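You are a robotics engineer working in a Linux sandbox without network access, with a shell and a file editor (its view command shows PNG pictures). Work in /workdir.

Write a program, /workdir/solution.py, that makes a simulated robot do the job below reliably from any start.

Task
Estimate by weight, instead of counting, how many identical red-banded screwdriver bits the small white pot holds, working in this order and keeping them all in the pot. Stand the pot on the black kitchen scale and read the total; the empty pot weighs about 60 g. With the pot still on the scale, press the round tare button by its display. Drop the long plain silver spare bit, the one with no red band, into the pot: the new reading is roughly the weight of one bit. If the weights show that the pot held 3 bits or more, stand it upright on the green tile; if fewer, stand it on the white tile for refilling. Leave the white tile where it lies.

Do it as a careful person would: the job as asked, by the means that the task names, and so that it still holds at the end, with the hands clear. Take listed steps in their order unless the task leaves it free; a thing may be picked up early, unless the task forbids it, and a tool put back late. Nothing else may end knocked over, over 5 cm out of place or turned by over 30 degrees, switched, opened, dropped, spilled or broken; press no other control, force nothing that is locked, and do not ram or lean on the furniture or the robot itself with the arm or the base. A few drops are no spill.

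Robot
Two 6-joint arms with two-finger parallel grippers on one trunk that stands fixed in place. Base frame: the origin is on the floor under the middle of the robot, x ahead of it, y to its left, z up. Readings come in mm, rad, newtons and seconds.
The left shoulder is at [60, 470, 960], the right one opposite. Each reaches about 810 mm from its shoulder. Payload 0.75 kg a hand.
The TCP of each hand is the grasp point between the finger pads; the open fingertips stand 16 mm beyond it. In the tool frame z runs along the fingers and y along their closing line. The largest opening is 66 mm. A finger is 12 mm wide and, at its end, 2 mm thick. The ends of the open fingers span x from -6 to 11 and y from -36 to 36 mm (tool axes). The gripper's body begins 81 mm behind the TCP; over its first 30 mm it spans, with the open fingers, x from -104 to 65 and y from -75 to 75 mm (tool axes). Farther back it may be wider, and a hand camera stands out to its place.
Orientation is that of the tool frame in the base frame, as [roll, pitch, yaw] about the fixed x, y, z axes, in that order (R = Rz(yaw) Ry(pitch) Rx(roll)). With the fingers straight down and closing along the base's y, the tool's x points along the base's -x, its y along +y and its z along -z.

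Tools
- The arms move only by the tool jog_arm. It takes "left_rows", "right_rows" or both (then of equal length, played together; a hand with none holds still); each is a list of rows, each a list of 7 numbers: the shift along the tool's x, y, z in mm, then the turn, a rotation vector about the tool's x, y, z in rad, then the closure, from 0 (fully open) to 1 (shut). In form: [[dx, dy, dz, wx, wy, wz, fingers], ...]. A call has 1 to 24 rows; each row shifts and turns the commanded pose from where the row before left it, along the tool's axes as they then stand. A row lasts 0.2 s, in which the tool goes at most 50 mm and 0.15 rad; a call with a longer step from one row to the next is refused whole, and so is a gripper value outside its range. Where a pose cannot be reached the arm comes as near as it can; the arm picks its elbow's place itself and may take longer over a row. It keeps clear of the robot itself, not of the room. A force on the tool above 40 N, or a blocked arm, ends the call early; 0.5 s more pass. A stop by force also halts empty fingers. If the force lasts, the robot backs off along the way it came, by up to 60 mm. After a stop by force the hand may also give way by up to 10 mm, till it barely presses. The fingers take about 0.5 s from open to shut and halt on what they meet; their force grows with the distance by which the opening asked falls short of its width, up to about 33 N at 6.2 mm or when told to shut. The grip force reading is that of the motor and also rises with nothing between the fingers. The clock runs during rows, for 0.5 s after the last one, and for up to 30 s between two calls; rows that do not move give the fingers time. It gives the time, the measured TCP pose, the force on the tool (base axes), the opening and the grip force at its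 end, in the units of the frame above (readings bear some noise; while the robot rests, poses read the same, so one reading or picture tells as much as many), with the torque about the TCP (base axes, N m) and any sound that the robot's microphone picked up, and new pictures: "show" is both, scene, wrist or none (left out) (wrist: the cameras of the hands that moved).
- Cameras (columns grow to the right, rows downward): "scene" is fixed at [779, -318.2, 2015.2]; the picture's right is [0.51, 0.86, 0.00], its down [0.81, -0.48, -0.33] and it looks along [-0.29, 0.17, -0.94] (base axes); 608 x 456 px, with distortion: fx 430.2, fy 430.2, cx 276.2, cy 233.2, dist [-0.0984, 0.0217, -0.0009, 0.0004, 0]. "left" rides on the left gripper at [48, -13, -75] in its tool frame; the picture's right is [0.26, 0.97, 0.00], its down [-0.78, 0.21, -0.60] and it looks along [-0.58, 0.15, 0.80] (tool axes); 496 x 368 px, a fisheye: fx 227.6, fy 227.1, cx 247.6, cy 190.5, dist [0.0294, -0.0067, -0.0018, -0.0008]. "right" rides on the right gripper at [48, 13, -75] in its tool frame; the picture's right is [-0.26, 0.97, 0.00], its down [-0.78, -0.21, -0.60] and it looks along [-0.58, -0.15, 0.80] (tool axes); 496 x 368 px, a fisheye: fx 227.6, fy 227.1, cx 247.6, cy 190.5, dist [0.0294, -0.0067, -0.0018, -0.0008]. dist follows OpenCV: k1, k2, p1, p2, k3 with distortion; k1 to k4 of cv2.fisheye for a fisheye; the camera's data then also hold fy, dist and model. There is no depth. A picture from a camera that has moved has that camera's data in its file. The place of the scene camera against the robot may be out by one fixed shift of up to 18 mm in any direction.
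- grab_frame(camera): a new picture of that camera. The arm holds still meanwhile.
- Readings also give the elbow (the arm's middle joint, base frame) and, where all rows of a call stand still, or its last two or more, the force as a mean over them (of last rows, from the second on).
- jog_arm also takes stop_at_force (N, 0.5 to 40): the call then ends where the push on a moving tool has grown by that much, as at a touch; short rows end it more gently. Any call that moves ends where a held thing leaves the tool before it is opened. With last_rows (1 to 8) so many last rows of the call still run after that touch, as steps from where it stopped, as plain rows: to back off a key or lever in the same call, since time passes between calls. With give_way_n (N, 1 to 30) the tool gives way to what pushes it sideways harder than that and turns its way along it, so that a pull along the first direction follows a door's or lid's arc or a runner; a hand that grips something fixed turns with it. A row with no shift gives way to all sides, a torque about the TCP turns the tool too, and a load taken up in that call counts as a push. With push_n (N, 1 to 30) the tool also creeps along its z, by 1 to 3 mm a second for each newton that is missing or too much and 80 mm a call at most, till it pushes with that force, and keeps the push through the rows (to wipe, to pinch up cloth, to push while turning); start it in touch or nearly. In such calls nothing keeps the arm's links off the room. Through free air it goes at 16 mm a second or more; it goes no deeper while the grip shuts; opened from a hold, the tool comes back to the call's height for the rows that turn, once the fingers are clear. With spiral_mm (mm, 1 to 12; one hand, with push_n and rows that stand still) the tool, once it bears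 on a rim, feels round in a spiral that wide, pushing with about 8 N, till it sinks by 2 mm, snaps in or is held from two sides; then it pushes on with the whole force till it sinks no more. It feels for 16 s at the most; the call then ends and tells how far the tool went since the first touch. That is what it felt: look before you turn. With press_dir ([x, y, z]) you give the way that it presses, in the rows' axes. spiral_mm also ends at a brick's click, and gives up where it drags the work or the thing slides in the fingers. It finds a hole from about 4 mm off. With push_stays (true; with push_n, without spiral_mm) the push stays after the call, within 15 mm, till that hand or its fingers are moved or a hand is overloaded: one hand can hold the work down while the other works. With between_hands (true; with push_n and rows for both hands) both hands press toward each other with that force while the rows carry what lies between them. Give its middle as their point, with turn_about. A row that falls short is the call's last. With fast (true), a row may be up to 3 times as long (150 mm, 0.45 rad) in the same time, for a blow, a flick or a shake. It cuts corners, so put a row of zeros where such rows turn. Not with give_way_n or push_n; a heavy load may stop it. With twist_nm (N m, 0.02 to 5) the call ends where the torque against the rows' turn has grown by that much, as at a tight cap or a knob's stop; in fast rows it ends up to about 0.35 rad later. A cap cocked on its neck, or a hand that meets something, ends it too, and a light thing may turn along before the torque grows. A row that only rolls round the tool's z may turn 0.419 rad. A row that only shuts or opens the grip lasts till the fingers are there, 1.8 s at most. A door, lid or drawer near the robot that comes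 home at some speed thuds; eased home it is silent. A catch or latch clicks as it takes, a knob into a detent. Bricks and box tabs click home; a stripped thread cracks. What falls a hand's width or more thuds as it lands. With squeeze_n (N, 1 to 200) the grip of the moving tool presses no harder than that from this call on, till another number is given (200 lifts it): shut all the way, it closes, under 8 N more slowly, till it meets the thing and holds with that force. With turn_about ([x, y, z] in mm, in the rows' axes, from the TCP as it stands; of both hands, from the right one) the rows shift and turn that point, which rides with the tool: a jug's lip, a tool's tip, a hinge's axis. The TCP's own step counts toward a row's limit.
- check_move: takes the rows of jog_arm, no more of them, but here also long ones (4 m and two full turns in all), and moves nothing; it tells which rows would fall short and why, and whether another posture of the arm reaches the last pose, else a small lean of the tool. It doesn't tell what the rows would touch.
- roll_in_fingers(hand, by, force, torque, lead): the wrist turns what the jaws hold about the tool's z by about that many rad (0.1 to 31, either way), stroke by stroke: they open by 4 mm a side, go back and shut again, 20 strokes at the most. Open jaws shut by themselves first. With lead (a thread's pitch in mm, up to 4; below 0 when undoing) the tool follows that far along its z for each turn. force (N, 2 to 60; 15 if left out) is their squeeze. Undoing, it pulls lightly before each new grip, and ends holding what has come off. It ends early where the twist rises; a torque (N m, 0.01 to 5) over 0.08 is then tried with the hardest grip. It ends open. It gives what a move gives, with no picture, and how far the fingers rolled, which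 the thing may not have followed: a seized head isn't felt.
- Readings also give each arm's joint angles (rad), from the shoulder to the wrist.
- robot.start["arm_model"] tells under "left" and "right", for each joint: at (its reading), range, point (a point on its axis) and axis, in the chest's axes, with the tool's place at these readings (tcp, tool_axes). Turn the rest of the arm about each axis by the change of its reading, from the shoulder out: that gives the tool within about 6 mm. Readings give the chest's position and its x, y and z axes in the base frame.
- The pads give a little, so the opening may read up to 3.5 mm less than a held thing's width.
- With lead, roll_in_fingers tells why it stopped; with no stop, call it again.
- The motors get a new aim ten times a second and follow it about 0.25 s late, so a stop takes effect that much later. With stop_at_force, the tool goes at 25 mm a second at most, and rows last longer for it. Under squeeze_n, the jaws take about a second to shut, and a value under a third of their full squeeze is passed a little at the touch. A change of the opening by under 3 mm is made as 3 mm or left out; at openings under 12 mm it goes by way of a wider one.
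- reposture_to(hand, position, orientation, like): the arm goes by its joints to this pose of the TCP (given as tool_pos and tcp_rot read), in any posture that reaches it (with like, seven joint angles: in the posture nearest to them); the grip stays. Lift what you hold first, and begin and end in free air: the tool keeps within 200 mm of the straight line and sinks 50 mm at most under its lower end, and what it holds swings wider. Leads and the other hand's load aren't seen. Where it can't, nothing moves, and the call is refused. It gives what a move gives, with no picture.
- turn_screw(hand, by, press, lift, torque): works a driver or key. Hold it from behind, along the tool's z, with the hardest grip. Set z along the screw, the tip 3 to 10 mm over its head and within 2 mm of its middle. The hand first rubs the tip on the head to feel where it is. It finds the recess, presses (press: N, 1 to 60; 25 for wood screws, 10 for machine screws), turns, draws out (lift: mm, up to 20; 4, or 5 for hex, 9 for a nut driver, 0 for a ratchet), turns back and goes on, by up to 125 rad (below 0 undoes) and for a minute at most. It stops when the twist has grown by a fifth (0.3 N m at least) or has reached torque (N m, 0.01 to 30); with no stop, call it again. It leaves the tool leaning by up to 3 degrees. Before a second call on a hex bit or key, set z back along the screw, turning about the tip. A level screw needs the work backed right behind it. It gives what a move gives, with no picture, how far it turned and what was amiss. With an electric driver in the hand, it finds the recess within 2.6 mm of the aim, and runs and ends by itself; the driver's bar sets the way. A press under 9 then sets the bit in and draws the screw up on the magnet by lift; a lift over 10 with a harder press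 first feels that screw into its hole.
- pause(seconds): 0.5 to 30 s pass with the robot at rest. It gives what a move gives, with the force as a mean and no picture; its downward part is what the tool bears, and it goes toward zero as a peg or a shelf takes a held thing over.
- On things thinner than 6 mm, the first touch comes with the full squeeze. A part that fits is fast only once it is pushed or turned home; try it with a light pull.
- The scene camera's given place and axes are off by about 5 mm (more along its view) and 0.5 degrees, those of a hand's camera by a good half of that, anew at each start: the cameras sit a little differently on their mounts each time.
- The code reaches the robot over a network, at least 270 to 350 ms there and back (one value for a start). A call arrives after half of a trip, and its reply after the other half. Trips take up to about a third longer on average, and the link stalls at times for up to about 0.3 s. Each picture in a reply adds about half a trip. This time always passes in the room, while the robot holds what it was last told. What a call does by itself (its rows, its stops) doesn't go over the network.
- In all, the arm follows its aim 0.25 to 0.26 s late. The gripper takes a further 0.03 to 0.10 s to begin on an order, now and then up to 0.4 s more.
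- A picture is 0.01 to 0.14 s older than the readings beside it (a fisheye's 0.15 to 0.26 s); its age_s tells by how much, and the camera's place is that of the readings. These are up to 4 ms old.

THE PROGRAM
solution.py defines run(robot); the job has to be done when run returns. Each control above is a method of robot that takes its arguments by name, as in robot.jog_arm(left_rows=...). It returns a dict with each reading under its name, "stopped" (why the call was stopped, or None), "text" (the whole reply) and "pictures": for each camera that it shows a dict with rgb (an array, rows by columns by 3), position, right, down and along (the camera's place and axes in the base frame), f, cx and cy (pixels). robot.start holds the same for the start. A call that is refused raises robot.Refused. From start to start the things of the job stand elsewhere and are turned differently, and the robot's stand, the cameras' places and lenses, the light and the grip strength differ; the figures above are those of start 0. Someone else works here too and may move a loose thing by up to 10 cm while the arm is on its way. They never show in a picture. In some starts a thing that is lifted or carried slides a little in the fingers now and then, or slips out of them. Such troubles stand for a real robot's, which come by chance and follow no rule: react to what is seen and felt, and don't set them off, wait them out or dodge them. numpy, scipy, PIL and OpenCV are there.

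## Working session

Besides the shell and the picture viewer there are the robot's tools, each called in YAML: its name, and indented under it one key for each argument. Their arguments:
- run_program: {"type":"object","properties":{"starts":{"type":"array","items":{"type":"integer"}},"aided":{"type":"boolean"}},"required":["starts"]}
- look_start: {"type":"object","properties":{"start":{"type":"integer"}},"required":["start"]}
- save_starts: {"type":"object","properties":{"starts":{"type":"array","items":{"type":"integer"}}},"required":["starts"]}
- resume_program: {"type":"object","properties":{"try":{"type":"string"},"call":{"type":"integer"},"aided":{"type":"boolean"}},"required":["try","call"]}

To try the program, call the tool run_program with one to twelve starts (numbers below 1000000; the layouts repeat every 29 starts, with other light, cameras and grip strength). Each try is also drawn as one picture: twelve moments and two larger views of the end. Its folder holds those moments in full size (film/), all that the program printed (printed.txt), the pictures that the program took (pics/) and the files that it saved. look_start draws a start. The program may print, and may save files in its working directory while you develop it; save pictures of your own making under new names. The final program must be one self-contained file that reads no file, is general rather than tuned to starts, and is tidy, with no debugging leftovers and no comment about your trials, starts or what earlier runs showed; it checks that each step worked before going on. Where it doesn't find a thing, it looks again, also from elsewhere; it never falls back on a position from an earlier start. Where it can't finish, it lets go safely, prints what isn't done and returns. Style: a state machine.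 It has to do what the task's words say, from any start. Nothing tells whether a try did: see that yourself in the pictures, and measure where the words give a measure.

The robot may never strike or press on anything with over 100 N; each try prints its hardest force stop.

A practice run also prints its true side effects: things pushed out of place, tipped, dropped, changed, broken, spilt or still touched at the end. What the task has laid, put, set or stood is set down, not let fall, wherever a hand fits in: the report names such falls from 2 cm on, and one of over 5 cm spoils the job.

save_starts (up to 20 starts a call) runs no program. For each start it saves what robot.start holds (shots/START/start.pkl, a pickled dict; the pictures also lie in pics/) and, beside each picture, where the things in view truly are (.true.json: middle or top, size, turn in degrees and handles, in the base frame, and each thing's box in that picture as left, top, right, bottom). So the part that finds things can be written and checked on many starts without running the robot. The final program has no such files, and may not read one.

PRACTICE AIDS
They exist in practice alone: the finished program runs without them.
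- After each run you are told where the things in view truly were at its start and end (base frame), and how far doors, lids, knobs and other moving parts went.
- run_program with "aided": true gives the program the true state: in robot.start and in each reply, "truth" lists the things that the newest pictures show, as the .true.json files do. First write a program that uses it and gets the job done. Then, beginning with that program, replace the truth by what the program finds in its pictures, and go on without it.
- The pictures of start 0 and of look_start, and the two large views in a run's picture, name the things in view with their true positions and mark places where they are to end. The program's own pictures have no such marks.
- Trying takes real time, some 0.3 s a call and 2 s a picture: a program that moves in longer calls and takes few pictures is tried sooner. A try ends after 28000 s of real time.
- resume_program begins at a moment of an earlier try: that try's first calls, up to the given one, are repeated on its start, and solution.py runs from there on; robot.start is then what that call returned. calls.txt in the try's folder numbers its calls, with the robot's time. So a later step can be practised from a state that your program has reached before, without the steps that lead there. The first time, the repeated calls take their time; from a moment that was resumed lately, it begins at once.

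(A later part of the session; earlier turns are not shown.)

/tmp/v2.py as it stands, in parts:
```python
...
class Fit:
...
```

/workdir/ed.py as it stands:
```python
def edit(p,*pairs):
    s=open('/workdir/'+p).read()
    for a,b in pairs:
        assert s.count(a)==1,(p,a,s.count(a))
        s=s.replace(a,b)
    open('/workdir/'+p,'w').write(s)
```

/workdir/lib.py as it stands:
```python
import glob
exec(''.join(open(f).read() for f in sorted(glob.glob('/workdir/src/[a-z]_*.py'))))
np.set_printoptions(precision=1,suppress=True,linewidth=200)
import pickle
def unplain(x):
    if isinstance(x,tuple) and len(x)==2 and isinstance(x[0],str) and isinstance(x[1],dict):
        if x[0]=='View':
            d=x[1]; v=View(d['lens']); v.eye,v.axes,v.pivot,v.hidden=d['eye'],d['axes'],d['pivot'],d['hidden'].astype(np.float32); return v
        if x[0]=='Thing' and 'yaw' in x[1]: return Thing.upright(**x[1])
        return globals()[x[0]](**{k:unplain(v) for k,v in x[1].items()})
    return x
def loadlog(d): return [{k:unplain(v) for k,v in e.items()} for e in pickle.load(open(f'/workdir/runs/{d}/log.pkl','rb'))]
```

run_program:
  starts: [25399,26415,27431,28447,29463,30479,31495,32511,33527,34543,35559,36575]

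```text
start 25399: the program ran to its end; ended at 248 s after 132 calls; force stops 0; side effects: none; picture: runs/045_start25399/film.png
truly, at the start (base frame, mm): glue pot middle [619.0, -381.0, 885.0], turned -90.0 degrees; kitchen scale pan top [620.0, -204.0, 878.0], turned 180.0 degrees; kitchen scale tare button middle [565.0, -100.0, 879.0], slid to -0.0 (shut 0.0, open 2.0); long driver bit middle [538.0, -460.0, 863.0], turned -123.0 degrees; green subway tile middle [611.0, 193.0, 864.0], turned -169.0 degrees; white subway tile middle [670.0, -530.0, 864.0], turned -33.0 degrees; driver bit middle [608.0, -377.0, 873.0], turned -90.0 degrees; driver bit middle [619.0, -377.0, 873.0], turned -90.0 degrees; driver bit middle [630.0, -377.0, 873.0], turned -90.0 degrees; kitchen scale middle [620.0, -186.0, 869.0], turned 180.0 degrees
truly, at the end (base frame, mm): glue pot middle [614.0, 191.0, 893.0], turned -34.0 degrees; kitchen scale pan top [620.0, -204.0, 878.0], turned 180.0 degrees; kitchen scale tare button middle [565.0, -100.0, 879.0], slid to -0.0 (shut 0.0, open 2.0); long driver bit middle [614.0, 186.0, 887.0], turned -169.0 degrees; green subway tile middle [611.0, 193.0, 864.0], turned -169.0 degrees; white subway tile middle [670.0, -530.0, 864.0], turned -33.0 degrees; patched panel middle [620.0, 480.0, 869.0], turned -90.0 degrees
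truly, parts that move: kitchen scale tare button slides from 0 (shut) to 2 (open) mm: -0 at the start, -0 to 2 on the way, -0 at the end; trim bench middle drawer slides from 0 (shut) to 360 (open) mm: 0 at the start, 0 to 0 on the way, 0 at the end; trim bench right drawer slides from 0 (shut) to 360 (open) mm: 0 at the start, 0 to 0 on the way, 0 at the end; trim bench left drawer slides from 0 (shut) to 360 (open) mm: 0 at the start, 0 to 0 on the way, 0 at the end
The pot with its bits weighs 126 g.
One bit weighs 11 g, so the pot held about 6 bits.
The pot stands on the green tile.
Done.

start 26415: the program ran to its end; ended at 277 s after 149 calls; force stops 0; side effects: none; picture: runs/045_start26415/film.png
truly, at the start (base frame, mm): glue pot middle [658.0, -293.0, 885.0], turned -123.0 degrees; kitchen scale pan top [620.0, -74.0, 878.0], turned -180.0 degrees; kitchen scale tare button middle [565.0, 30.0, 879.0], slid to -0.0 (shut 0.0, open 2.0); long driver bit middle [540.0, -340.0, 863.0], turned -78.0 degrees; green subway tile middle [602.0, 209.0, 864.0], turned -174.0 degrees; white subway tile middle [611.0, -599.0, 864.0], turned -111.0 degrees; kitchen scale middle [620.0, -56.0, 869.0], turned -180.0 degrees
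truly, at the end (base frame, mm): glue pot middle [603.0, 207.0, 893.0], turned -80.0 degrees; kitchen scale pan top [620.0, -74.0, 878.0], turned 180.0 degrees; kitchen scale tare button middle [565.0, 30.0, 879.0], slid to -0.0 (shut 0.0, open 2.0); long driver bit middle [594.0, 208.0, 885.0], turned -142.0 degrees; green subway tile middle [602.0, 209.0, 864.0], turned -174.0 degrees; white subway tile middle [611.0, -599.0, 864.0], turned -111.0 degrees; patched panel middle [620.0, 430.0, 869.0], turned -90.0 degrees
truly, parts that move: kitchen scale tare button slides from 0 (shut) to 2 (open) mm: -0 at the start, -0 to 2 on the way, -0 at the end; trim bench middle drawer slides from 0 (shut) to 360 (open) mm: 0 at the start, 0 to 0 on the way, 0 at the end; trim bench right drawer slides from 0 (shut) to 360 (open) mm: 0 at the start, 0 to 0 on the way, 0 at the end; trim bench left drawer slides from 0 (shut) to 360 (open) mm: 0 at the start, 0 to 0 on the way, 0 at the end
The pot with its bits weighs 126 g.
One bit weighs 11 g, so the pot held about 6 bits.
The pot stands on the green tile.
Done.

start 27431: the program ran to its end; ended at 260 s after 135 calls; force stops 1, the hardest at 40 N; side effects: none; picture: runs/045_start27431/film.png
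truly, at the start (base frame, mm): glue pot middle [725.0, -239.0, 885.0], turned 76.0 degrees; kitchen scale pan top [620.0, -81.0, 878.0], turned 180.0 degrees; kitchen scale tare button middle [565.0, 23.0, 879.0], slid to -0.0 (shut 0.0, open 2.0); long driver bit middle [593.0, -293.0, 863.0], turned -134.0 degrees; green subway tile middle [685.0, 153.0, 864.0], turned -1.0 degrees; white subway tile middle [562.0, -403.0, 864.0], turned -178.0 degrees; kitchen scale middle [620.0, -63.0, 869.0], turned 180.0 degrees
truly, at the end (base frame, mm): glue pot middle [685.0, 157.0, 893.0], turned 108.0 degrees; kitchen scale pan top [620.0, -81.0, 878.0], turned 180.0 degrees; kitchen scale tare button middle [565.0, 23.0, 879.0], slid to -0.0 (shut 0.0, open 2.0); long driver bit middle [676.0, 156.0, 887.0], turned -133.0 degrees; green subway tile middle [685.0, 153.0, 864.0], turned -1.0 degrees; white subway tile middle [562.0, -403.0, 864.0], turned -178.0 degrees; patched panel middle [620.0, 430.0, 869.0], turned -90.0 degrees
truly, parts that move: kitchen scale tare button slides from 0 (shut) to 2 (open) mm: -0 at the start, -0 to 2 on the way, -0 at the end; trim bench middle drawer slides from 0 (shut) to 360 (open) mm: 0 at the start, 0 to 0 on the way, 0 at the end; trim bench right drawer slides from 0 (shut) to 360 (open) mm: 0 at the start, 0 to 0 on the way, 0 at the end; trim bench left drawer slides from 0 (shut) to 360 (open) mm: 0 at the start, 0 to 0 on the way, 0 at the end
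The pot with its bits weighs 126 g.
One bit weighs 11 g, so the pot held about 6 bits.
The pot stands on the green tile.
Done.

start 28447: the program ran to its end; ended at 221 s after 125 calls; force stops 0; side effects: none; picture: runs/045_start28447/film.png
truly, at the start (base frame, mm): glue pot middle [646.0, -300.0, 885.0], turned -76.0 degrees; kitchen scale pan top [620.0, -146.0, 878.0], turned 180.0 degrees; kitchen scale tare button middle [565.0, -42.0, 879.0], slid to -0.0 (shut 0.0, open 2.0); long driver bit middle [521.0, -320.0, 863.0], turned -24.0 degrees; green subway tile middle [536.0, 248.0, 864.0], turned 95.0 degrees; white subway tile middle [596.0, -530.0, 864.0], turned -30.0 degrees
truly, at the end (base frame, mm): glue pot middle [536.0, 246.0, 893.0], turned -27.0 degrees; kitchen scale pan top [620.0, -146.0, 878.0], turned 180.0 degrees; kitchen scale tare button middle [565.0, -42.0, 879.0], slid to -0.0 (shut 0.0, open 2.0); long driver bit middle [529.0, 246.0, 887.0], turned 61.0 degrees; green subway tile middle [536.0, 248.0, 864.0], turned 95.0 degrees; white subway tile middle [596.0, -530.0, 864.0], turned -30.0 degrees; patched panel middle [620.0, 530.0, 869.0], turned -90.0 degrees; driver bit middle [534.0, 257.0, 881.0], turned -33.0 degrees; driver bit middle [531.0, 249.0, 875.0], turned -31.0 degrees; driver bit middle [526.0, 244.0, 875.0], turned -31.0 degrees; driver bit middle [524.0, 236.0, 881.0], turned -34.0 degrees
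truly, parts that move: kitchen scale tare button slides from 0 (shut) to 2 (open) mm: -0 at the start, -0 to 2 on the way, -0 at the end; trim bench middle drawer slides from 0 (shut) to 360 (open) mm: 0 at the start, 0 to 0 on the way, 0 at the end; trim bench right drawer slides from 0 (shut) to 360 (open) mm: 0 at the start, 0 to 0 on the way, 0 at the end; trim bench left drawer slides from 0 (shut) to 360 (open) mm: 0 at the start, 0 to 0 on the way, 0 at the end
The pot with its bits weighs 126 g.
One bit weighs 11 g, so the pot held about 6 bits.
The pot stands on the green tile.
Done.

start 29463: the program ran to its end; ended at 261 s after 138 calls; force stops 0; side effects: none; picture: runs/045_start29463/film.png
truly, at the start (base frame, mm): glue pot middle [694.0, -270.0, 885.0], turned -29.0 degrees; kitchen scale pan top [620.0, -74.0, 878.0], turned -180.0 degrees; kitchen scale tare button middle [565.0, 30.0, 879.0], slid to -0.0 (shut 0.0, open 2.0); long driver bit middle [574.0, -315.0, 863.0], turned -86.0 degrees; green subway tile middle [621.0, 153.0, 864.0], turned 21.0 degrees; white subway tile middle [613.0, -421.0, 864.0], turned 9.0 degrees; driver bit middle [685.0, -277.0, 873.0], turned -29.0 degrees; kitchen scale middle [620.0, -56.0, 869.0], turned -180.0 degrees; driver bit middle [690.0, -268.0, 873.0], turned -29.0 degrees; driver bit middle [695.0, -258.0, 873.0], turned -29.0 degrees
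truly, at the end (base frame, mm): glue pot middle [632.0, 149.0, 893.0], turned 13.0 degrees; kitchen scale pan top [620.0, -74.0, 878.0], turned 180.0 degrees; kitchen scale tare button middle [565.0, 30.0, 879.0], slid to -0.0 (shut 0.0, open 2.0); long driver bit middle [627.0, 142.0, 887.0], turned -107.0 degrees; green subway tile middle [621.0, 153.0, 864.0], turned 21.0 degrees; white subway tile middle [613.0, -421.0, 864.0], turned 9.0 degrees; patched panel middle [620.0, 430.0, 869.0], turned -90.0 degrees
truly, parts that move: kitchen scale tare button slides from 0 (shut) to 2 (open) mm: -0 at the start, -0 to 2 on the way, -0 at the end; trim bench middle drawer slides from 0 (shut) to 360 (open) mm: 0 at the start, 0 to 0 on the way, 0 at the end; trim bench right drawer slides from 0 (shut) to 360 (open) mm: 0 at the start, 0 to 0 on the way, 0 at the end; trim bench left drawer slides from 0 (shut) to 360 (open) mm: 0 at the start, 0 to 0 on the way, 0 at the end
The pot with its bits weighs 126 g.
One bit weighs 11 g, so the pot held about 6 bits.
The pot stands on the green tile.
Done.

start 30479: the program ran to its end; ended at 464 s after 231 calls; force stops 0; side effects: none; picture: runs/045_start30479/film.png
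truly, at the start (base frame, mm): glue pot middle [608.0, -70.0, 885.0], turned -51.0 degrees; kitchen scale pan top [620.0, 115.0, 878.0], turned 180.0 degrees; kitchen scale tare button middle [565.0, 219.0, 879.0], slid to -0.0 (shut 0.0, open 2.0); long driver bit middle [532.0, -221.0, 863.0], turned 104.0 degrees; green subway tile middle [632.0, 408.0, 864.0], turned 65.0 degrees; white subway tile middle [624.0, -375.0, 864.0], turned -8.0 degrees; kitchen scale middle [620.0, 133.0, 869.0], turned 180.0 degrees; driver bit middle [597.0, -74.0, 873.0], turned -51.0 degrees; driver bit middle [605.0, -67.0, 873.0], turned -51.0 degrees; driver bit middle [614.0, -60.0, 873.0], turned -51.0 degrees
truly, at the end (base frame, mm): glue pot middle [634.0, 405.0, 893.0], turned -10.0 degrees; kitchen scale pan top [620.0, 115.0, 878.0], turned 180.0 degrees; kitchen scale tare button middle [565.0, 219.0, 879.0], slid to -0.0 (shut 0.0, open 2.0); long driver bit middle [639.0, 407.0, 875.0], turned -10.0 degrees; green subway tile middle [632.0, 408.0, 864.0], turned 65.0 degrees; white subway tile middle [624.0, -375.0, 864.0], turned -8.0 degrees; driver bit middle [627.0, 401.0, 881.0], turned -13.0 degrees; driver bit middle [626.0, 393.0, 881.0], turned -13.0 degrees; driver bit middle [631.0, 416.0, 875.0], turned -10.0 degrees; driver bit middle [640.0, 422.0, 875.0], turned -10.0 degrees
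truly, parts that move: kitchen scale tare button slides from 0 (shut) to 2 (open) mm: -0 at the start, -0 to 2 on the way, -0 at the end; trim bench middle drawer slides from 0 (shut) to 360 (open) mm: 0 at the start, 0 to 0 on the way, 0 at the end; trim bench right drawer slides from 0 (shut) to 360 (open) mm: 0 at the start, 0 to 0 on the way, 0 at the end; trim bench left drawer slides from 0 (shut) to 360 (open) mm: 0 at the start, 0 to 0 on the way, 0 at the end
The pot with its bits weighs 126 g.
Setback while trying to drop the spare bit into the pot: the left arm was stopped in row 7 (left hand): the held thing left the tool; the commanded pose is now the measured one.
Setback while trying to drop the spare bit into the pot: the bit is not where it was expected.
One bit weighs 11 g, so the pot held about 6 bits.
The pot stands on the green tile.
Done.

start 31495: the program ran to its end; ended at 261 s after 138 calls; force stops 0; side effects: none; picture: runs/045_start31495/film.png
truly, at the start (base frame, mm): glue pot middle [607.0, -244.0, 885.0], turned 74.0 degrees; kitchen scale pan top [620.0, -54.0, 878.0], turned 180.0 degrees; kitchen scale tare button middle [565.0, 50.0, 879.0], slid to -0.0 (shut 0.0, open 2.0); long driver bit middle [547.0, -345.0, 863.0], turned -147.0 degrees; green subway tile middle [638.0, 149.0, 864.0], turned -164.0 degrees; white subway tile middle [630.0, -460.0, 864.0], turned -8.0 degrees; kitchen scale middle [620.0, -36.0, 869.0], turned 180.0 degrees
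truly, at the end (base frame, mm): glue pot middle [640.0, 148.0, 893.0], turned 105.0 degrees; kitchen scale pan top [620.0, -54.0, 878.0], turned 180.0 degrees; kitchen scale tare button middle [565.0, 50.0, 879.0], slid to -0.0 (shut 0.0, open 2.0); long driver bit middle [634.0, 151.0, 881.0], turned -116.0 degrees; green subway tile middle [638.0, 149.0, 864.0], turned -164.0 degrees; white subway tile middle [630.0, -460.0, 864.0], turned -8.0 degrees; patched panel middle [620.0, 630.0, 869.0], turned -90.0 degrees
truly, parts that move: kitchen scale tare button slides from 0 (shut) to 2 (open) mm: -0 at the start, -0 to 2 on the way, -0 at the end; trim bench middle drawer slides from 0 (shut) to 360 (open) mm: 0 at the start, 0 to 0 on the way, 0 at the end; trim bench right drawer slides from 0 (shut) to 360 (open) mm: 0 at the start, 0 to 0 on the way, 0 at the end
The pot with its bits weighs 126 g.
One bit weighs 11 g, so the pot held about 6 bits.
The pot stands on the green tile.
Done.

start 32511: the program ran to its end; ended at 254 s after 140 calls; force stops 0; side effects: none; picture: runs/045_start32511/film.png
truly, at the start (base frame, mm): glue pot middle [656.0, -337.0, 885.0], turned 8.0 degrees; kitchen scale pan top [620.0, -150.0, 878.0], turned 180.0 degrees; kitchen scale tare button middle [565.0, -46.0, 879.0], slid to -0.0 (shut 0.0, open 2.0); long driver bit middle [558.0, -380.0, 863.0], turned -61.0 degrees; green subway tile middle [703.0, 246.0, 864.0], turned 76.0 degrees; white subway tile middle [597.0, -466.0, 864.0], turned 1.0 degrees; kitchen scale middle [620.0, -132.0, 869.0], turned 180.0 degrees; driver bit middle [650.0, -327.0, 873.0], turned 8.0 degrees; driver bit middle [651.0, -338.0, 873.0],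 turned 8.0 degrees; driver bit middle [650.0, -327.0, 867.0], turned 8.0 degrees; driver bit middle [653.0, -349.0, 873.0], turned 8.0 degrees; driver bit middle [651.0, -338.0, 867.0], turned 8.0 degrees; driver bit middle [653.0, -349.0, 867.0], turned 8.0 degrees
truly, at the end (base frame, mm): glue pot middle [705.0, 246.0, 893.0], turned 70.0 degrees; kitchen scale pan top [620.0, -150.0, 878.0], turned 180.0 degrees; kitchen scale tare button middle [565.0, -46.0, 879.0], slid to -0.0 (shut 0.0, open 2.0); long driver bit middle [701.0, 250.0, 875.0], turned 70.0 degrees; green subway tile middle [703.0, 246.0, 864.0], turned 76.0 degrees; white subway tile middle [597.0, -466.0, 864.0], turned 1.0 degrees; patched panel middle [620.0, 480.0, 869.0], turned -90.0 degrees
truly, parts that move: kitchen scale tare button slides from 0 (shut) to 2 (open) mm: -0 at the start, -0 to 2 on the way, -0 at the end; trim bench middle drawer slides from 0 (shut) to 360 (open) mm: 0 at the start, 0 to 0 on the way, 0 at the end; trim bench right drawer slides from 0 (shut) to 360 (open) mm: 0 at the start, 0 to 0 on the way, 0 at the end; trim bench left drawer slides from 0 (shut) to 360 (open) mm: 0 at the start, 0 to 0 on the way, 0 at the end
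The pot with its bits weighs 126 g.
One bit weighs 11 g, so the pot held about 6 bits.
Setback while trying to stand the pot on its tile: the right arm was stopped in row 4 (right hand): the held thing left the tool; the commanded pose is now the measured one.
The pot stands on the green tile.
Done.

start 33527: the program ran to its end; ended at 235 s after 126 calls; force stops 0; side effects: none; picture: runs/045_start33527/film.png
truly, at the start (base frame, mm): glue pot middle [702.0, -208.0, 885.0], turned -45.0 degrees; kitchen scale pan top [620.0, -41.0, 878.0], turned 180.0 degrees; kitchen scale tare button middle [565.0, 63.0, 879.0], slid to -0.0 (shut 0.0, open 2.0); long driver bit middle [643.0, -292.0, 863.0], turned 156.0 degrees; green subway tile middle [613.0, 195.0, 864.0], turned -138.0 degrees; white subway tile middle [574.0, -504.0, 864.0], turned 30.0 degrees; kitchen scale middle [620.0, -23.0, 869.0], turned 180.0 degrees
truly, at the end (base frame, mm): glue pot middle [615.0, 195.0, 893.0], turned -40.0 degrees; kitchen scale pan top [620.0, -41.0, 878.0], turned 180.0 degrees; kitchen scale tare button middle [565.0, 63.0, 879.0], slid to -0.0 (shut 0.0, open 2.0); long driver bit middle [613.0, 200.0, 887.0], turned -90.0 degrees; green subway tile middle [613.0, 195.0, 864.0], turned -138.0 degrees; white subway tile middle [574.0, -504.0, 864.0], turned 30.0 degrees; patched panel middle [620.0, 480.0, 869.0], turned -90.0 degrees
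truly, parts that move: kitchen scale tare button slides from 0 (shut) to 2 (open) mm: -0 at the start, -0 to 2 on the way, -0 at the end; trim bench middle drawer slides from 0 (shut) to 360 (open) mm: 0 at the start, 0 to 0 on the way, 0 at the end; trim bench right drawer slides from 0 (shut) to 360 (open) mm: 0 at the start, 0 to 0 on the way, 0 at the end; trim bench left drawer slides from 0 (shut) to 360 (open) mm: 0 at the start, 0 to 0 on the way, 0 at the end
The pot with its bits weighs 126 g.
One bit weighs 11 g, so the pot held about 6 bits.
Setback while trying to stand the pot on its tile: the left arm was stopped in row 7 (left hand): the held thing left the tool; the commanded pose is now the measured one.
The pot stands on the green tile.
Done.

start 34543: the program ran to its end; ended at 251 s after 133 calls; force stops 0; side effects: none; picture: runs/045_start34543/film.png
truly, at the start (base frame, mm): glue pot middle [680.0, -285.0, 885.0], turned 116.0 degrees; kitchen scale pan top [620.0, -78.0, 878.0], turned 180.0 degrees; kitchen scale tare button middle [565.0, 26.0, 879.0], slid to -0.0 (shut 0.0, open 2.0); long driver bit middle [562.0, -340.0, 863.0], turned -17.0 degrees; green subway tile middle [621.0, 177.0, 864.0], turned 178.0 degrees; white subway tile middle [670.0, -580.0, 864.0], turned 13.0 degrees; kitchen scale middle [620.0, -60.0, 869.0], turned 180.0 degrees
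truly, at the end (base frame, mm): glue pot middle [623.0, 178.0, 893.0], turned 157.0 degrees; kitchen scale pan top [620.0, -78.0, 878.0], turned 180.0 degrees; kitchen scale tare button middle [565.0, 26.0, 879.0], slid to -0.0 (shut 0.0, open 2.0); long driver bit middle [620.0, 171.0, 883.0], turned 65.0 degrees; green subway tile middle [621.0, 177.0, 864.0], turned 178.0 degrees; white subway tile middle [670.0, -580.0, 864.0], turned 13.0 degrees; patched panel middle [620.0, 430.0, 869.0], turned -90.0 degrees
truly, parts that move: kitchen scale tare button slides from 0 (shut) to 2 (open) mm: -0 at the start, -0 to 2 on the way, -0 at the end; trim bench middle drawer slides from 0 (shut) to 360 (open) mm: 0 at the start, 0 to 0 on the way, 0 at the end; trim bench right drawer slides from 0 (shut) to 360 (open) mm: 0 at the start, 0 to 0 on the way, 0 at the end; trim bench left drawer slides from 0 (shut) to 360 (open) mm: 0 at the start, 0 to 0 on the way, 0 at the end
The pot with its bits weighs 126 g.
One bit weighs 11 g, so the pot held about 6 bits.
The pot stands on the green tile.
Done.

start 35559: the program ran to its end; ended at 225 s after 125 calls; force stops 0; side effects: none; picture: runs/045_start35559/film.png
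truly, at the start (base frame, mm): glue pot middle [634.0, -276.0, 885.0], turned -6.0 degrees; kitchen scale pan top [620.0, -115.0, 878.0], turned -180.0 degrees; kitchen scale tare button middle [565.0, -11.0, 879.0], slid to -0.0 (shut 0.0, open 2.0); long driver bit middle [557.0, -318.0, 863.0], turned 133.0 degrees; green subway tile middle [674.0, 282.0, 864.0], turned -113.0 degrees; white subway tile middle [646.0, -465.0, 864.0], turned -117.0 degrees; kitchen scale middle [620.0, -97.0, 869.0], turned -180.0 degrees
truly, at the end (base frame, mm): glue pot middle [677.0, 283.0, 893.0], turned 37.0 degrees; kitchen scale pan top [620.0, -115.0, 878.0], turned 180.0 degrees; kitchen scale tare button middle [565.0, -11.0, 879.0], slid to -0.0 (shut 0.0, open 2.0); long driver bit middle [674.0, 276.0, 875.0], turned -142.0 degrees; green subway tile middle [674.0, 282.0, 864.0], turned -113.0 degrees; white subway tile middle [646.0, -465.0, 864.0], turned -117.0 degrees; patched panel middle [620.0, 530.0, 869.0], turned -90.0 degrees
truly, parts that move: kitchen scale tare button slides from 0 (shut) to 2 (open) mm: -0 at the start, -0 to 2 on the way, -0 at the end; trim bench middle drawer slides from 0 (shut) to 360 (open) mm: 0 at the start, 0 to 0 on the way, 0 at the end; trim bench right drawer slides from 0 (shut) to 360 (open) mm: 0 at the start, 0 to 0 on the way, 0 at the end; trim bench left drawer slides from 0 (shut) to 360 (open) mm: 0 at the start, 0 to 0 on the way, 0 at the end
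The pot with its bits weighs 126 g.
One bit weighs 11 g, so the pot held about 6 bits.
The pot stands on the green tile.
Done.

start 36575: the program ran to its end; ended at 288 s after 154 calls; force stops 4, the hardest at 40 N; side effects: none; picture: runs/045_start36575/film.png
truly, at the start (base frame, mm): glue pot middle [692.0, -239.0, 885.0], turned -101.0 degrees; kitchen scale pan top [620.0, -83.0, 878.0], turned 180.0 degrees; kitchen scale tare button middle [565.0, 21.0, 879.0], slid to -0.0 (shut 0.0, open 2.0); long driver bit middle [534.0, -274.0, 863.0], turned -76.0 degrees; green subway tile middle [681.0, 160.0, 864.0], turned 75.0 degrees; white subway tile middle [601.0, -433.0, 864.0], turned 91.0 degrees; kitchen scale middle [620.0, -65.0, 869.0], turned 180.0 degrees
truly, at the end (base frame, mm): glue pot middle [683.0, 157.0, 893.0], turned -70.0 degrees; kitchen scale pan top [620.0, -83.0, 878.0], turned 180.0 degrees; kitchen scale tare button middle [565.0, 21.0, 879.0], slid to -0.0 (shut 0.0, open 2.0); long driver bit middle [671.0, 163.0, 887.0], turned -131.0 degrees; green subway tile middle [681.0, 160.0, 864.0], turned 75.0 degrees; white subway tile middle [601.0, -433.0, 864.0], turned 91.0 degrees; patched panel middle [620.0, 430.0, 869.0], turned -90.0 degrees
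truly, parts that move: kitchen scale tare button slides from 0 (shut) to 2 (open) mm: -0 at the start, -0 to 2 on the way, -0 at the end; trim bench middle drawer slides from 0 (shut) to 360 (open) mm: 0 at the start, 0 to 0 on the way, 0 at the end; trim bench right drawer slides from 0 (shut) to 360 (open) mm: 0 at the start, 0 to 0 on the way, 0 at the end; trim bench left drawer slides from 0 (shut) to 360 (open) mm: 0 at the start, 0 to 0 on the way, 0 at the end
The pot with its bits weighs 126 g.
One bit weighs 11 g, so the pot held about 6 bits.
The pot stands on the green tile.
Done.
```

View /workdir/runs/045_start32511/film.png

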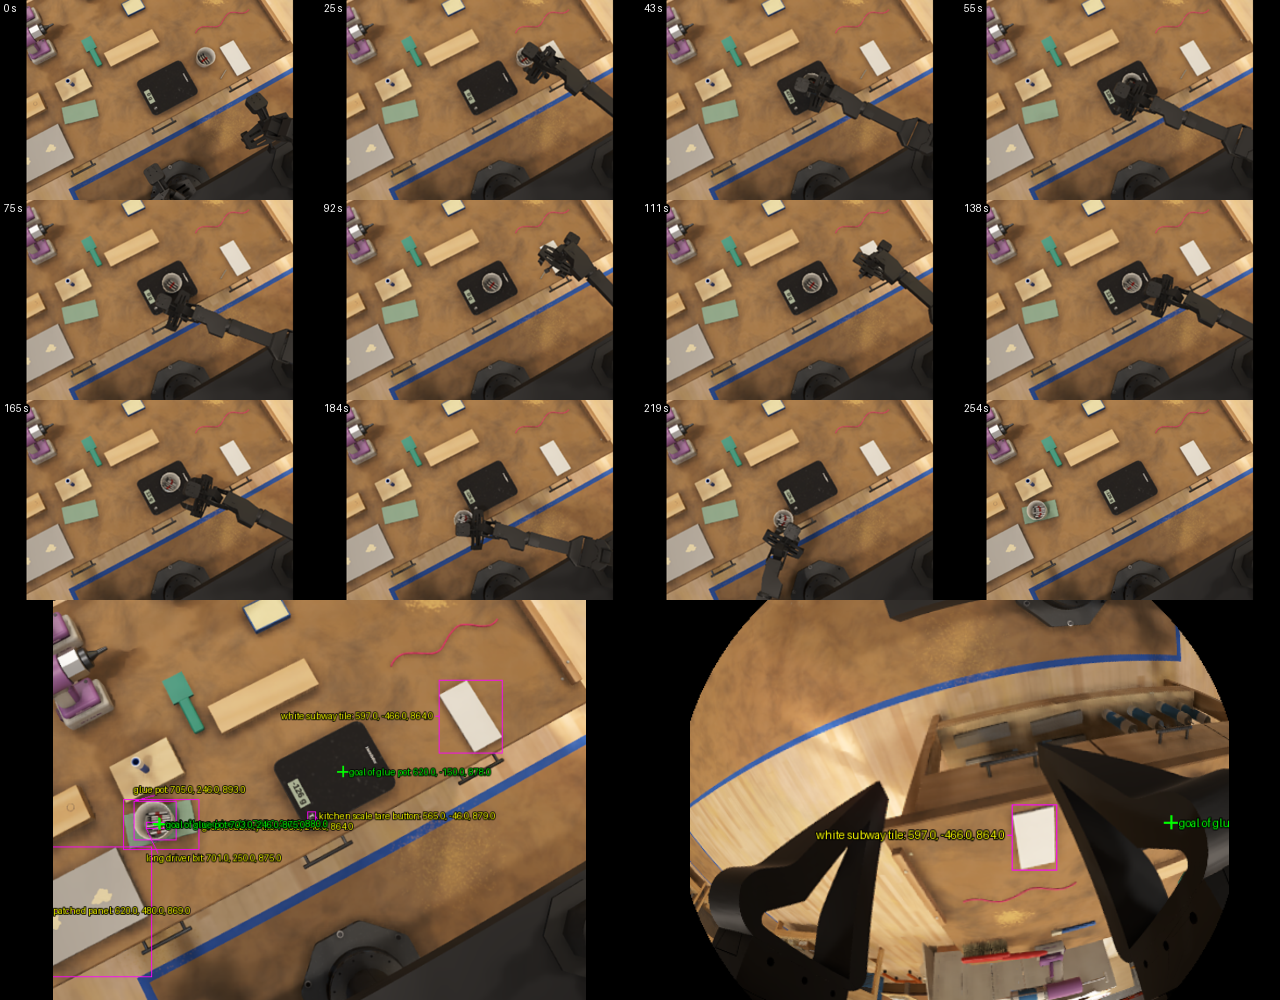

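```bash
cd /workdir && cat mock.py | sed -n 1,200p; ls runs/045_start32511 runs/045_start32511/film; grep -n "stop" runs/045_start36575/calls.txt runs/045_start27431/calls.txt | cut -c1-250
```

```text
"""Kinematic mock: perception = truth + per-arm offset; checks planning and clearances."""
from lib import *
from geo import load
import sys,builtins,time
NAMES={'pot':'glue pot','scale':'kitchen scale','green tile':'green subway tile','white tile':'white subway tile','bit':'long driver bit'}
class Refused(Exception): pass
class World:
    def __init__(w,seed,lay=None,white=False,shuffle=0):
        rng=w.rng=np.random.default_rng(seed); lay=seed%29 if lay is None else lay
        S,T=load(lay); t={x['name']:x for x in T} if isinstance(T,list) else T
        w.start=S; w.Refused=Refused; w.th={}
        for k,n in NAMES.items():
            if n in t: w.th[k]=Thing.upright(k,np.r_[t[n]['centre'][:2],860.],(t[n]['yaw']-180*(k=='scale'))*DEG)
        if 'scale' not in w.th: w.th['scale']=Thing.upright('scale',np.array({10:[654,-80,860.],22:[620,-120,860.],23:[620,-142,860.]}[lay]))
        for k in ('bit','pot','green tile','white tile'):
            if rng.random()<shuffle: w.shove(k)
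        w.err={n:np.r_[rng.normal(size=2).clip(-2,2)*6,0] for n in('left','right')}
        w.held=None; w.tare=0; w.inpot=False; w.total=71 if white else 126; w.gap={}; w.log=[]; w.minslack=999; w.maxtilt=0; w.carries=0; w.grips=0
    def shove(w,k):
        for _ in range(200):
            o=w.th[k]; n=Thing.upright(k,o.place+heading(w.rng.uniform(0,7))*w.rng.uniform(30,100),o.yaw)
            pts=n.to_base(rectangle(FOOTPRINTS[k][0],np.zeros(3),10,FOOTPRINTS[k][1]*.99)[0])
            if pts[:,0].min()>500 and pts[:,0].max()<790 and all(t.distance(pts).min()>4 for j,t in w.th.items() if j!=k): w.th[k]=n; return
    def grams(w):
        on=w.th['scale'].distance(w.th['pot'].place)<-20
        return on*(w.total+11*w.inpot)
def install(w):
    import lib; G=vars(lib)
    Arm.fit_camera_mount=lambda s,p:None
    def settle(s,pose):
        s.joints=s.inverse(pose,s.joints); s.read=s.pose=s.aim=pose
        if (s.joints<s.limits[:,0]).any() or (s.joints>s.limits[:,1]).any(): w.log.append('LIMIT')
        true=pose.shifted(-w.err[s.name]); w.minslack=min(w.minslack,s.slack(pose)); w.maxtilt=max(w.maxtilt,pose.slant/DEG)
        if w.held and w.held[0] is s:
            _,k,rel=w.held; w.th[k]=Thing(true.to_base(rel.place),true.axes@rel.axes,k)
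        fr=[f for f in (sys._getframe(i).f_code.co_name for i in range(2,7)) if hasattr(Job,f)]+['?']
        pts=true.to_base(hand_points(round(min(max(s.opening,0),66))))
        hb=w.held and w.held[1]=='bit'
        if hb: pts=np.vstack([pts,w.th['bit'].to_base([[x,0,3] for x in(-25,-12,0,12,25)])])
        if not(w.held and w.held[1]=='pot') and fr[0] not in('set_pot_down',) and not (fr[0]=='grip_pot' and s.opening==0): note('pot',fr[0],wall_gap(w.th['pot'],pts))
        for k in TOPS:
            if fr[0] in('press_button',) or (k!='scale' and fr[0] in('grip_bit','lay_bit')): continue
            note(k,fr[0],np.hypot(np.maximum(w.th[k].distance(pts),0),np.maximum(pts[:,2]-860-TOPS[k],0)).min())
        if s.opening==0 and s.width>0 and not w.held:
            tip=true.to_base(FINGERTIP); s.width=0
            for k,ok in(('pot',wall_gap(w.th['pot'],tip[None])<6),('bit',not w.inpot and np.linalg.norm(w.th['bit'].place-tip)<22)):
                if ok and fr[0]!='press_button':
                    w.held=(s,k,Pose(true.to_own(w.th[k].place),true.axes.T@w.th[k].axes)); s.width=4.5; w.carries+=k=='pot'; w.grips+=k=='bit'; break
        elif s.opening>0:
            s.width=s.opening
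            if w.held and w.held[0] is s:
                k=w.held[1]; w.held=None; t=w.th[k]
                if k=='bit' and w.th['pot'].distance(t.place)<-10: w.inpot=True
                z=860+max([0]+[h for j,h in TOPS.items() if w.th[j].distance(t.place)<0])
                w.th[k]=Thing.upright(k,np.r_[t.place[:2],z],t.yaw)
    def note(k,fr,g):
        if g<w.gap.get((k,fr),999): w.gap[k,fr]=g
    def play(s,cs,**k):
        for c in cs: settle(s,c)
    Arm.play=play
    Arm.LAG=Arm.LAG*0
    def set_aim(s,p,posture): s.joints=s.inverse(p,np.array(posture)[s.JOINTS]); s.read=s.pose=s.aim=p
    Arm.set_aim=set_aim
    def ltt(s,goal,beyond=20):
        s.follow(s.joint_path([goal],GENTLE))
        if sys._getframe(1).f_code.co_name=='press_button': w.tare=w.grams()
        return True
    Arm.lower_to_touch=ltt; Arm.press=lambda s,g:play(s,[s.aim])
    class V:
        from_hand=True
        def __init__(v,e): v.e=e
    Arm.look=lambda s:V(w.err[s.name])
    def sv(s):
        for a in s.arms: a.park()
        return V(w.err['right']+np.r_[w.rng.normal(size=2)*3,0])
    Job.scene_view=sv
    def si(s,v,k): s.things[k]=s.finds[k]=Thing(w.th[k].place+v.e,w.th[k].axes,k)
    Job.search_in=si
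    Job.fit_near=lambda s,v,k,sp:Fit(Thing(w.th[k].place+v.e,w.th[k].axes,k),np.zeros(3),1.0,1.0)
    G['greenness']=lambda v,f:float(f.thing.kind=='green tile')
    G['read_display']=lambda v,f:w.grams()-w.tare
    G['print']=lambda *a:w.log.append(' '.join(map(str,a)))
if __name__=='__main__':
    a,b,sh=int(sys.argv[1]),int(sys.argv[2]),float(sys.argv[3]); white=len(sys.argv)>4; GAP={}; st=Counter()
    for seed in range(a,b):
        w=World(seed,shuffle=sh,white=white); install(w); j=Job(w); j.scene_error=np.zeros(3); j.run()
        bad=[l for l in w.log if 'Setback' in l or 'Not' in l or 'LIMIT' in l]
        st['carries',w.carries]+=1; st['grips',w.grips]+=1; st['ok',w.log[-1]=='Done.']+=1; st['slack',int(w.minslack//10*10)]+=1
        low={k:round(g,1) for k,g in w.gap.items() if g<2.5}
        if bad or low: builtins.print(seed,seed%29,dict(Counter(l.replace('Setback while trying to ','')[:110] for l in bad)),low,'slack %.0f'%w.minslack,*([{k:t.place[:2] for k,t in w.th.items()}] if bad else []))
        for k,g in w.gap.items(): GAP[k]=min(GAP.get(k,999),g)
    builtins.print(sorted(st.items())); builtins.print({k:round(g) for k,g in GAP.items() if g<15})
runs/045_start32511:
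calls.txt
film
film.png
pics
printed.txt
solution.py

runs/045_start32511/film:
00_0s.png
01_25s.png
02_43s.png
03_55s.png
04_75s.png
05_92s.png
06_111s.png
07_138s.png
08_165s.png
09_184s.png
10_219s.png
11_254s.png
```

```bash
cd /workdir && python - <<'E'
from ed import edit
edit('mock.py',("    G['greenness']=","    G['fit_thing']=lambda v,g,sp:Fit(g,np.zeros(3),0.05,1.0)\n    G['greenness']="))
E
timeout 560 python fuzz.py 0 24 0.03 2>&1 | tail -20
```

```text
7 Not done: drop the spare bit into the po False {'the bit is not where it was expected.': 1, 'the bit slipped out of the fingers.': 1, 'the left arm was stopped by force.': 1, 'there is no way to take the bit.': 4} ['slip bit', 'slip bit']
15 Not done: stand the pot on its tile. True {'the pot slipped out of the fingers.': 8, 'the scale is not where it was expected.': 1, 'the bit slipped out of the fingers.': 1} ['slip pot', 'slip bit', 'slip pot', 'slip pot', 'slip pot', 'slip pot', 'slip pot', 'slip pot', 'slip pot']
Counter({('Done.', True): 22, ('Not done', False): 1, ('Not done', True): 1})
```

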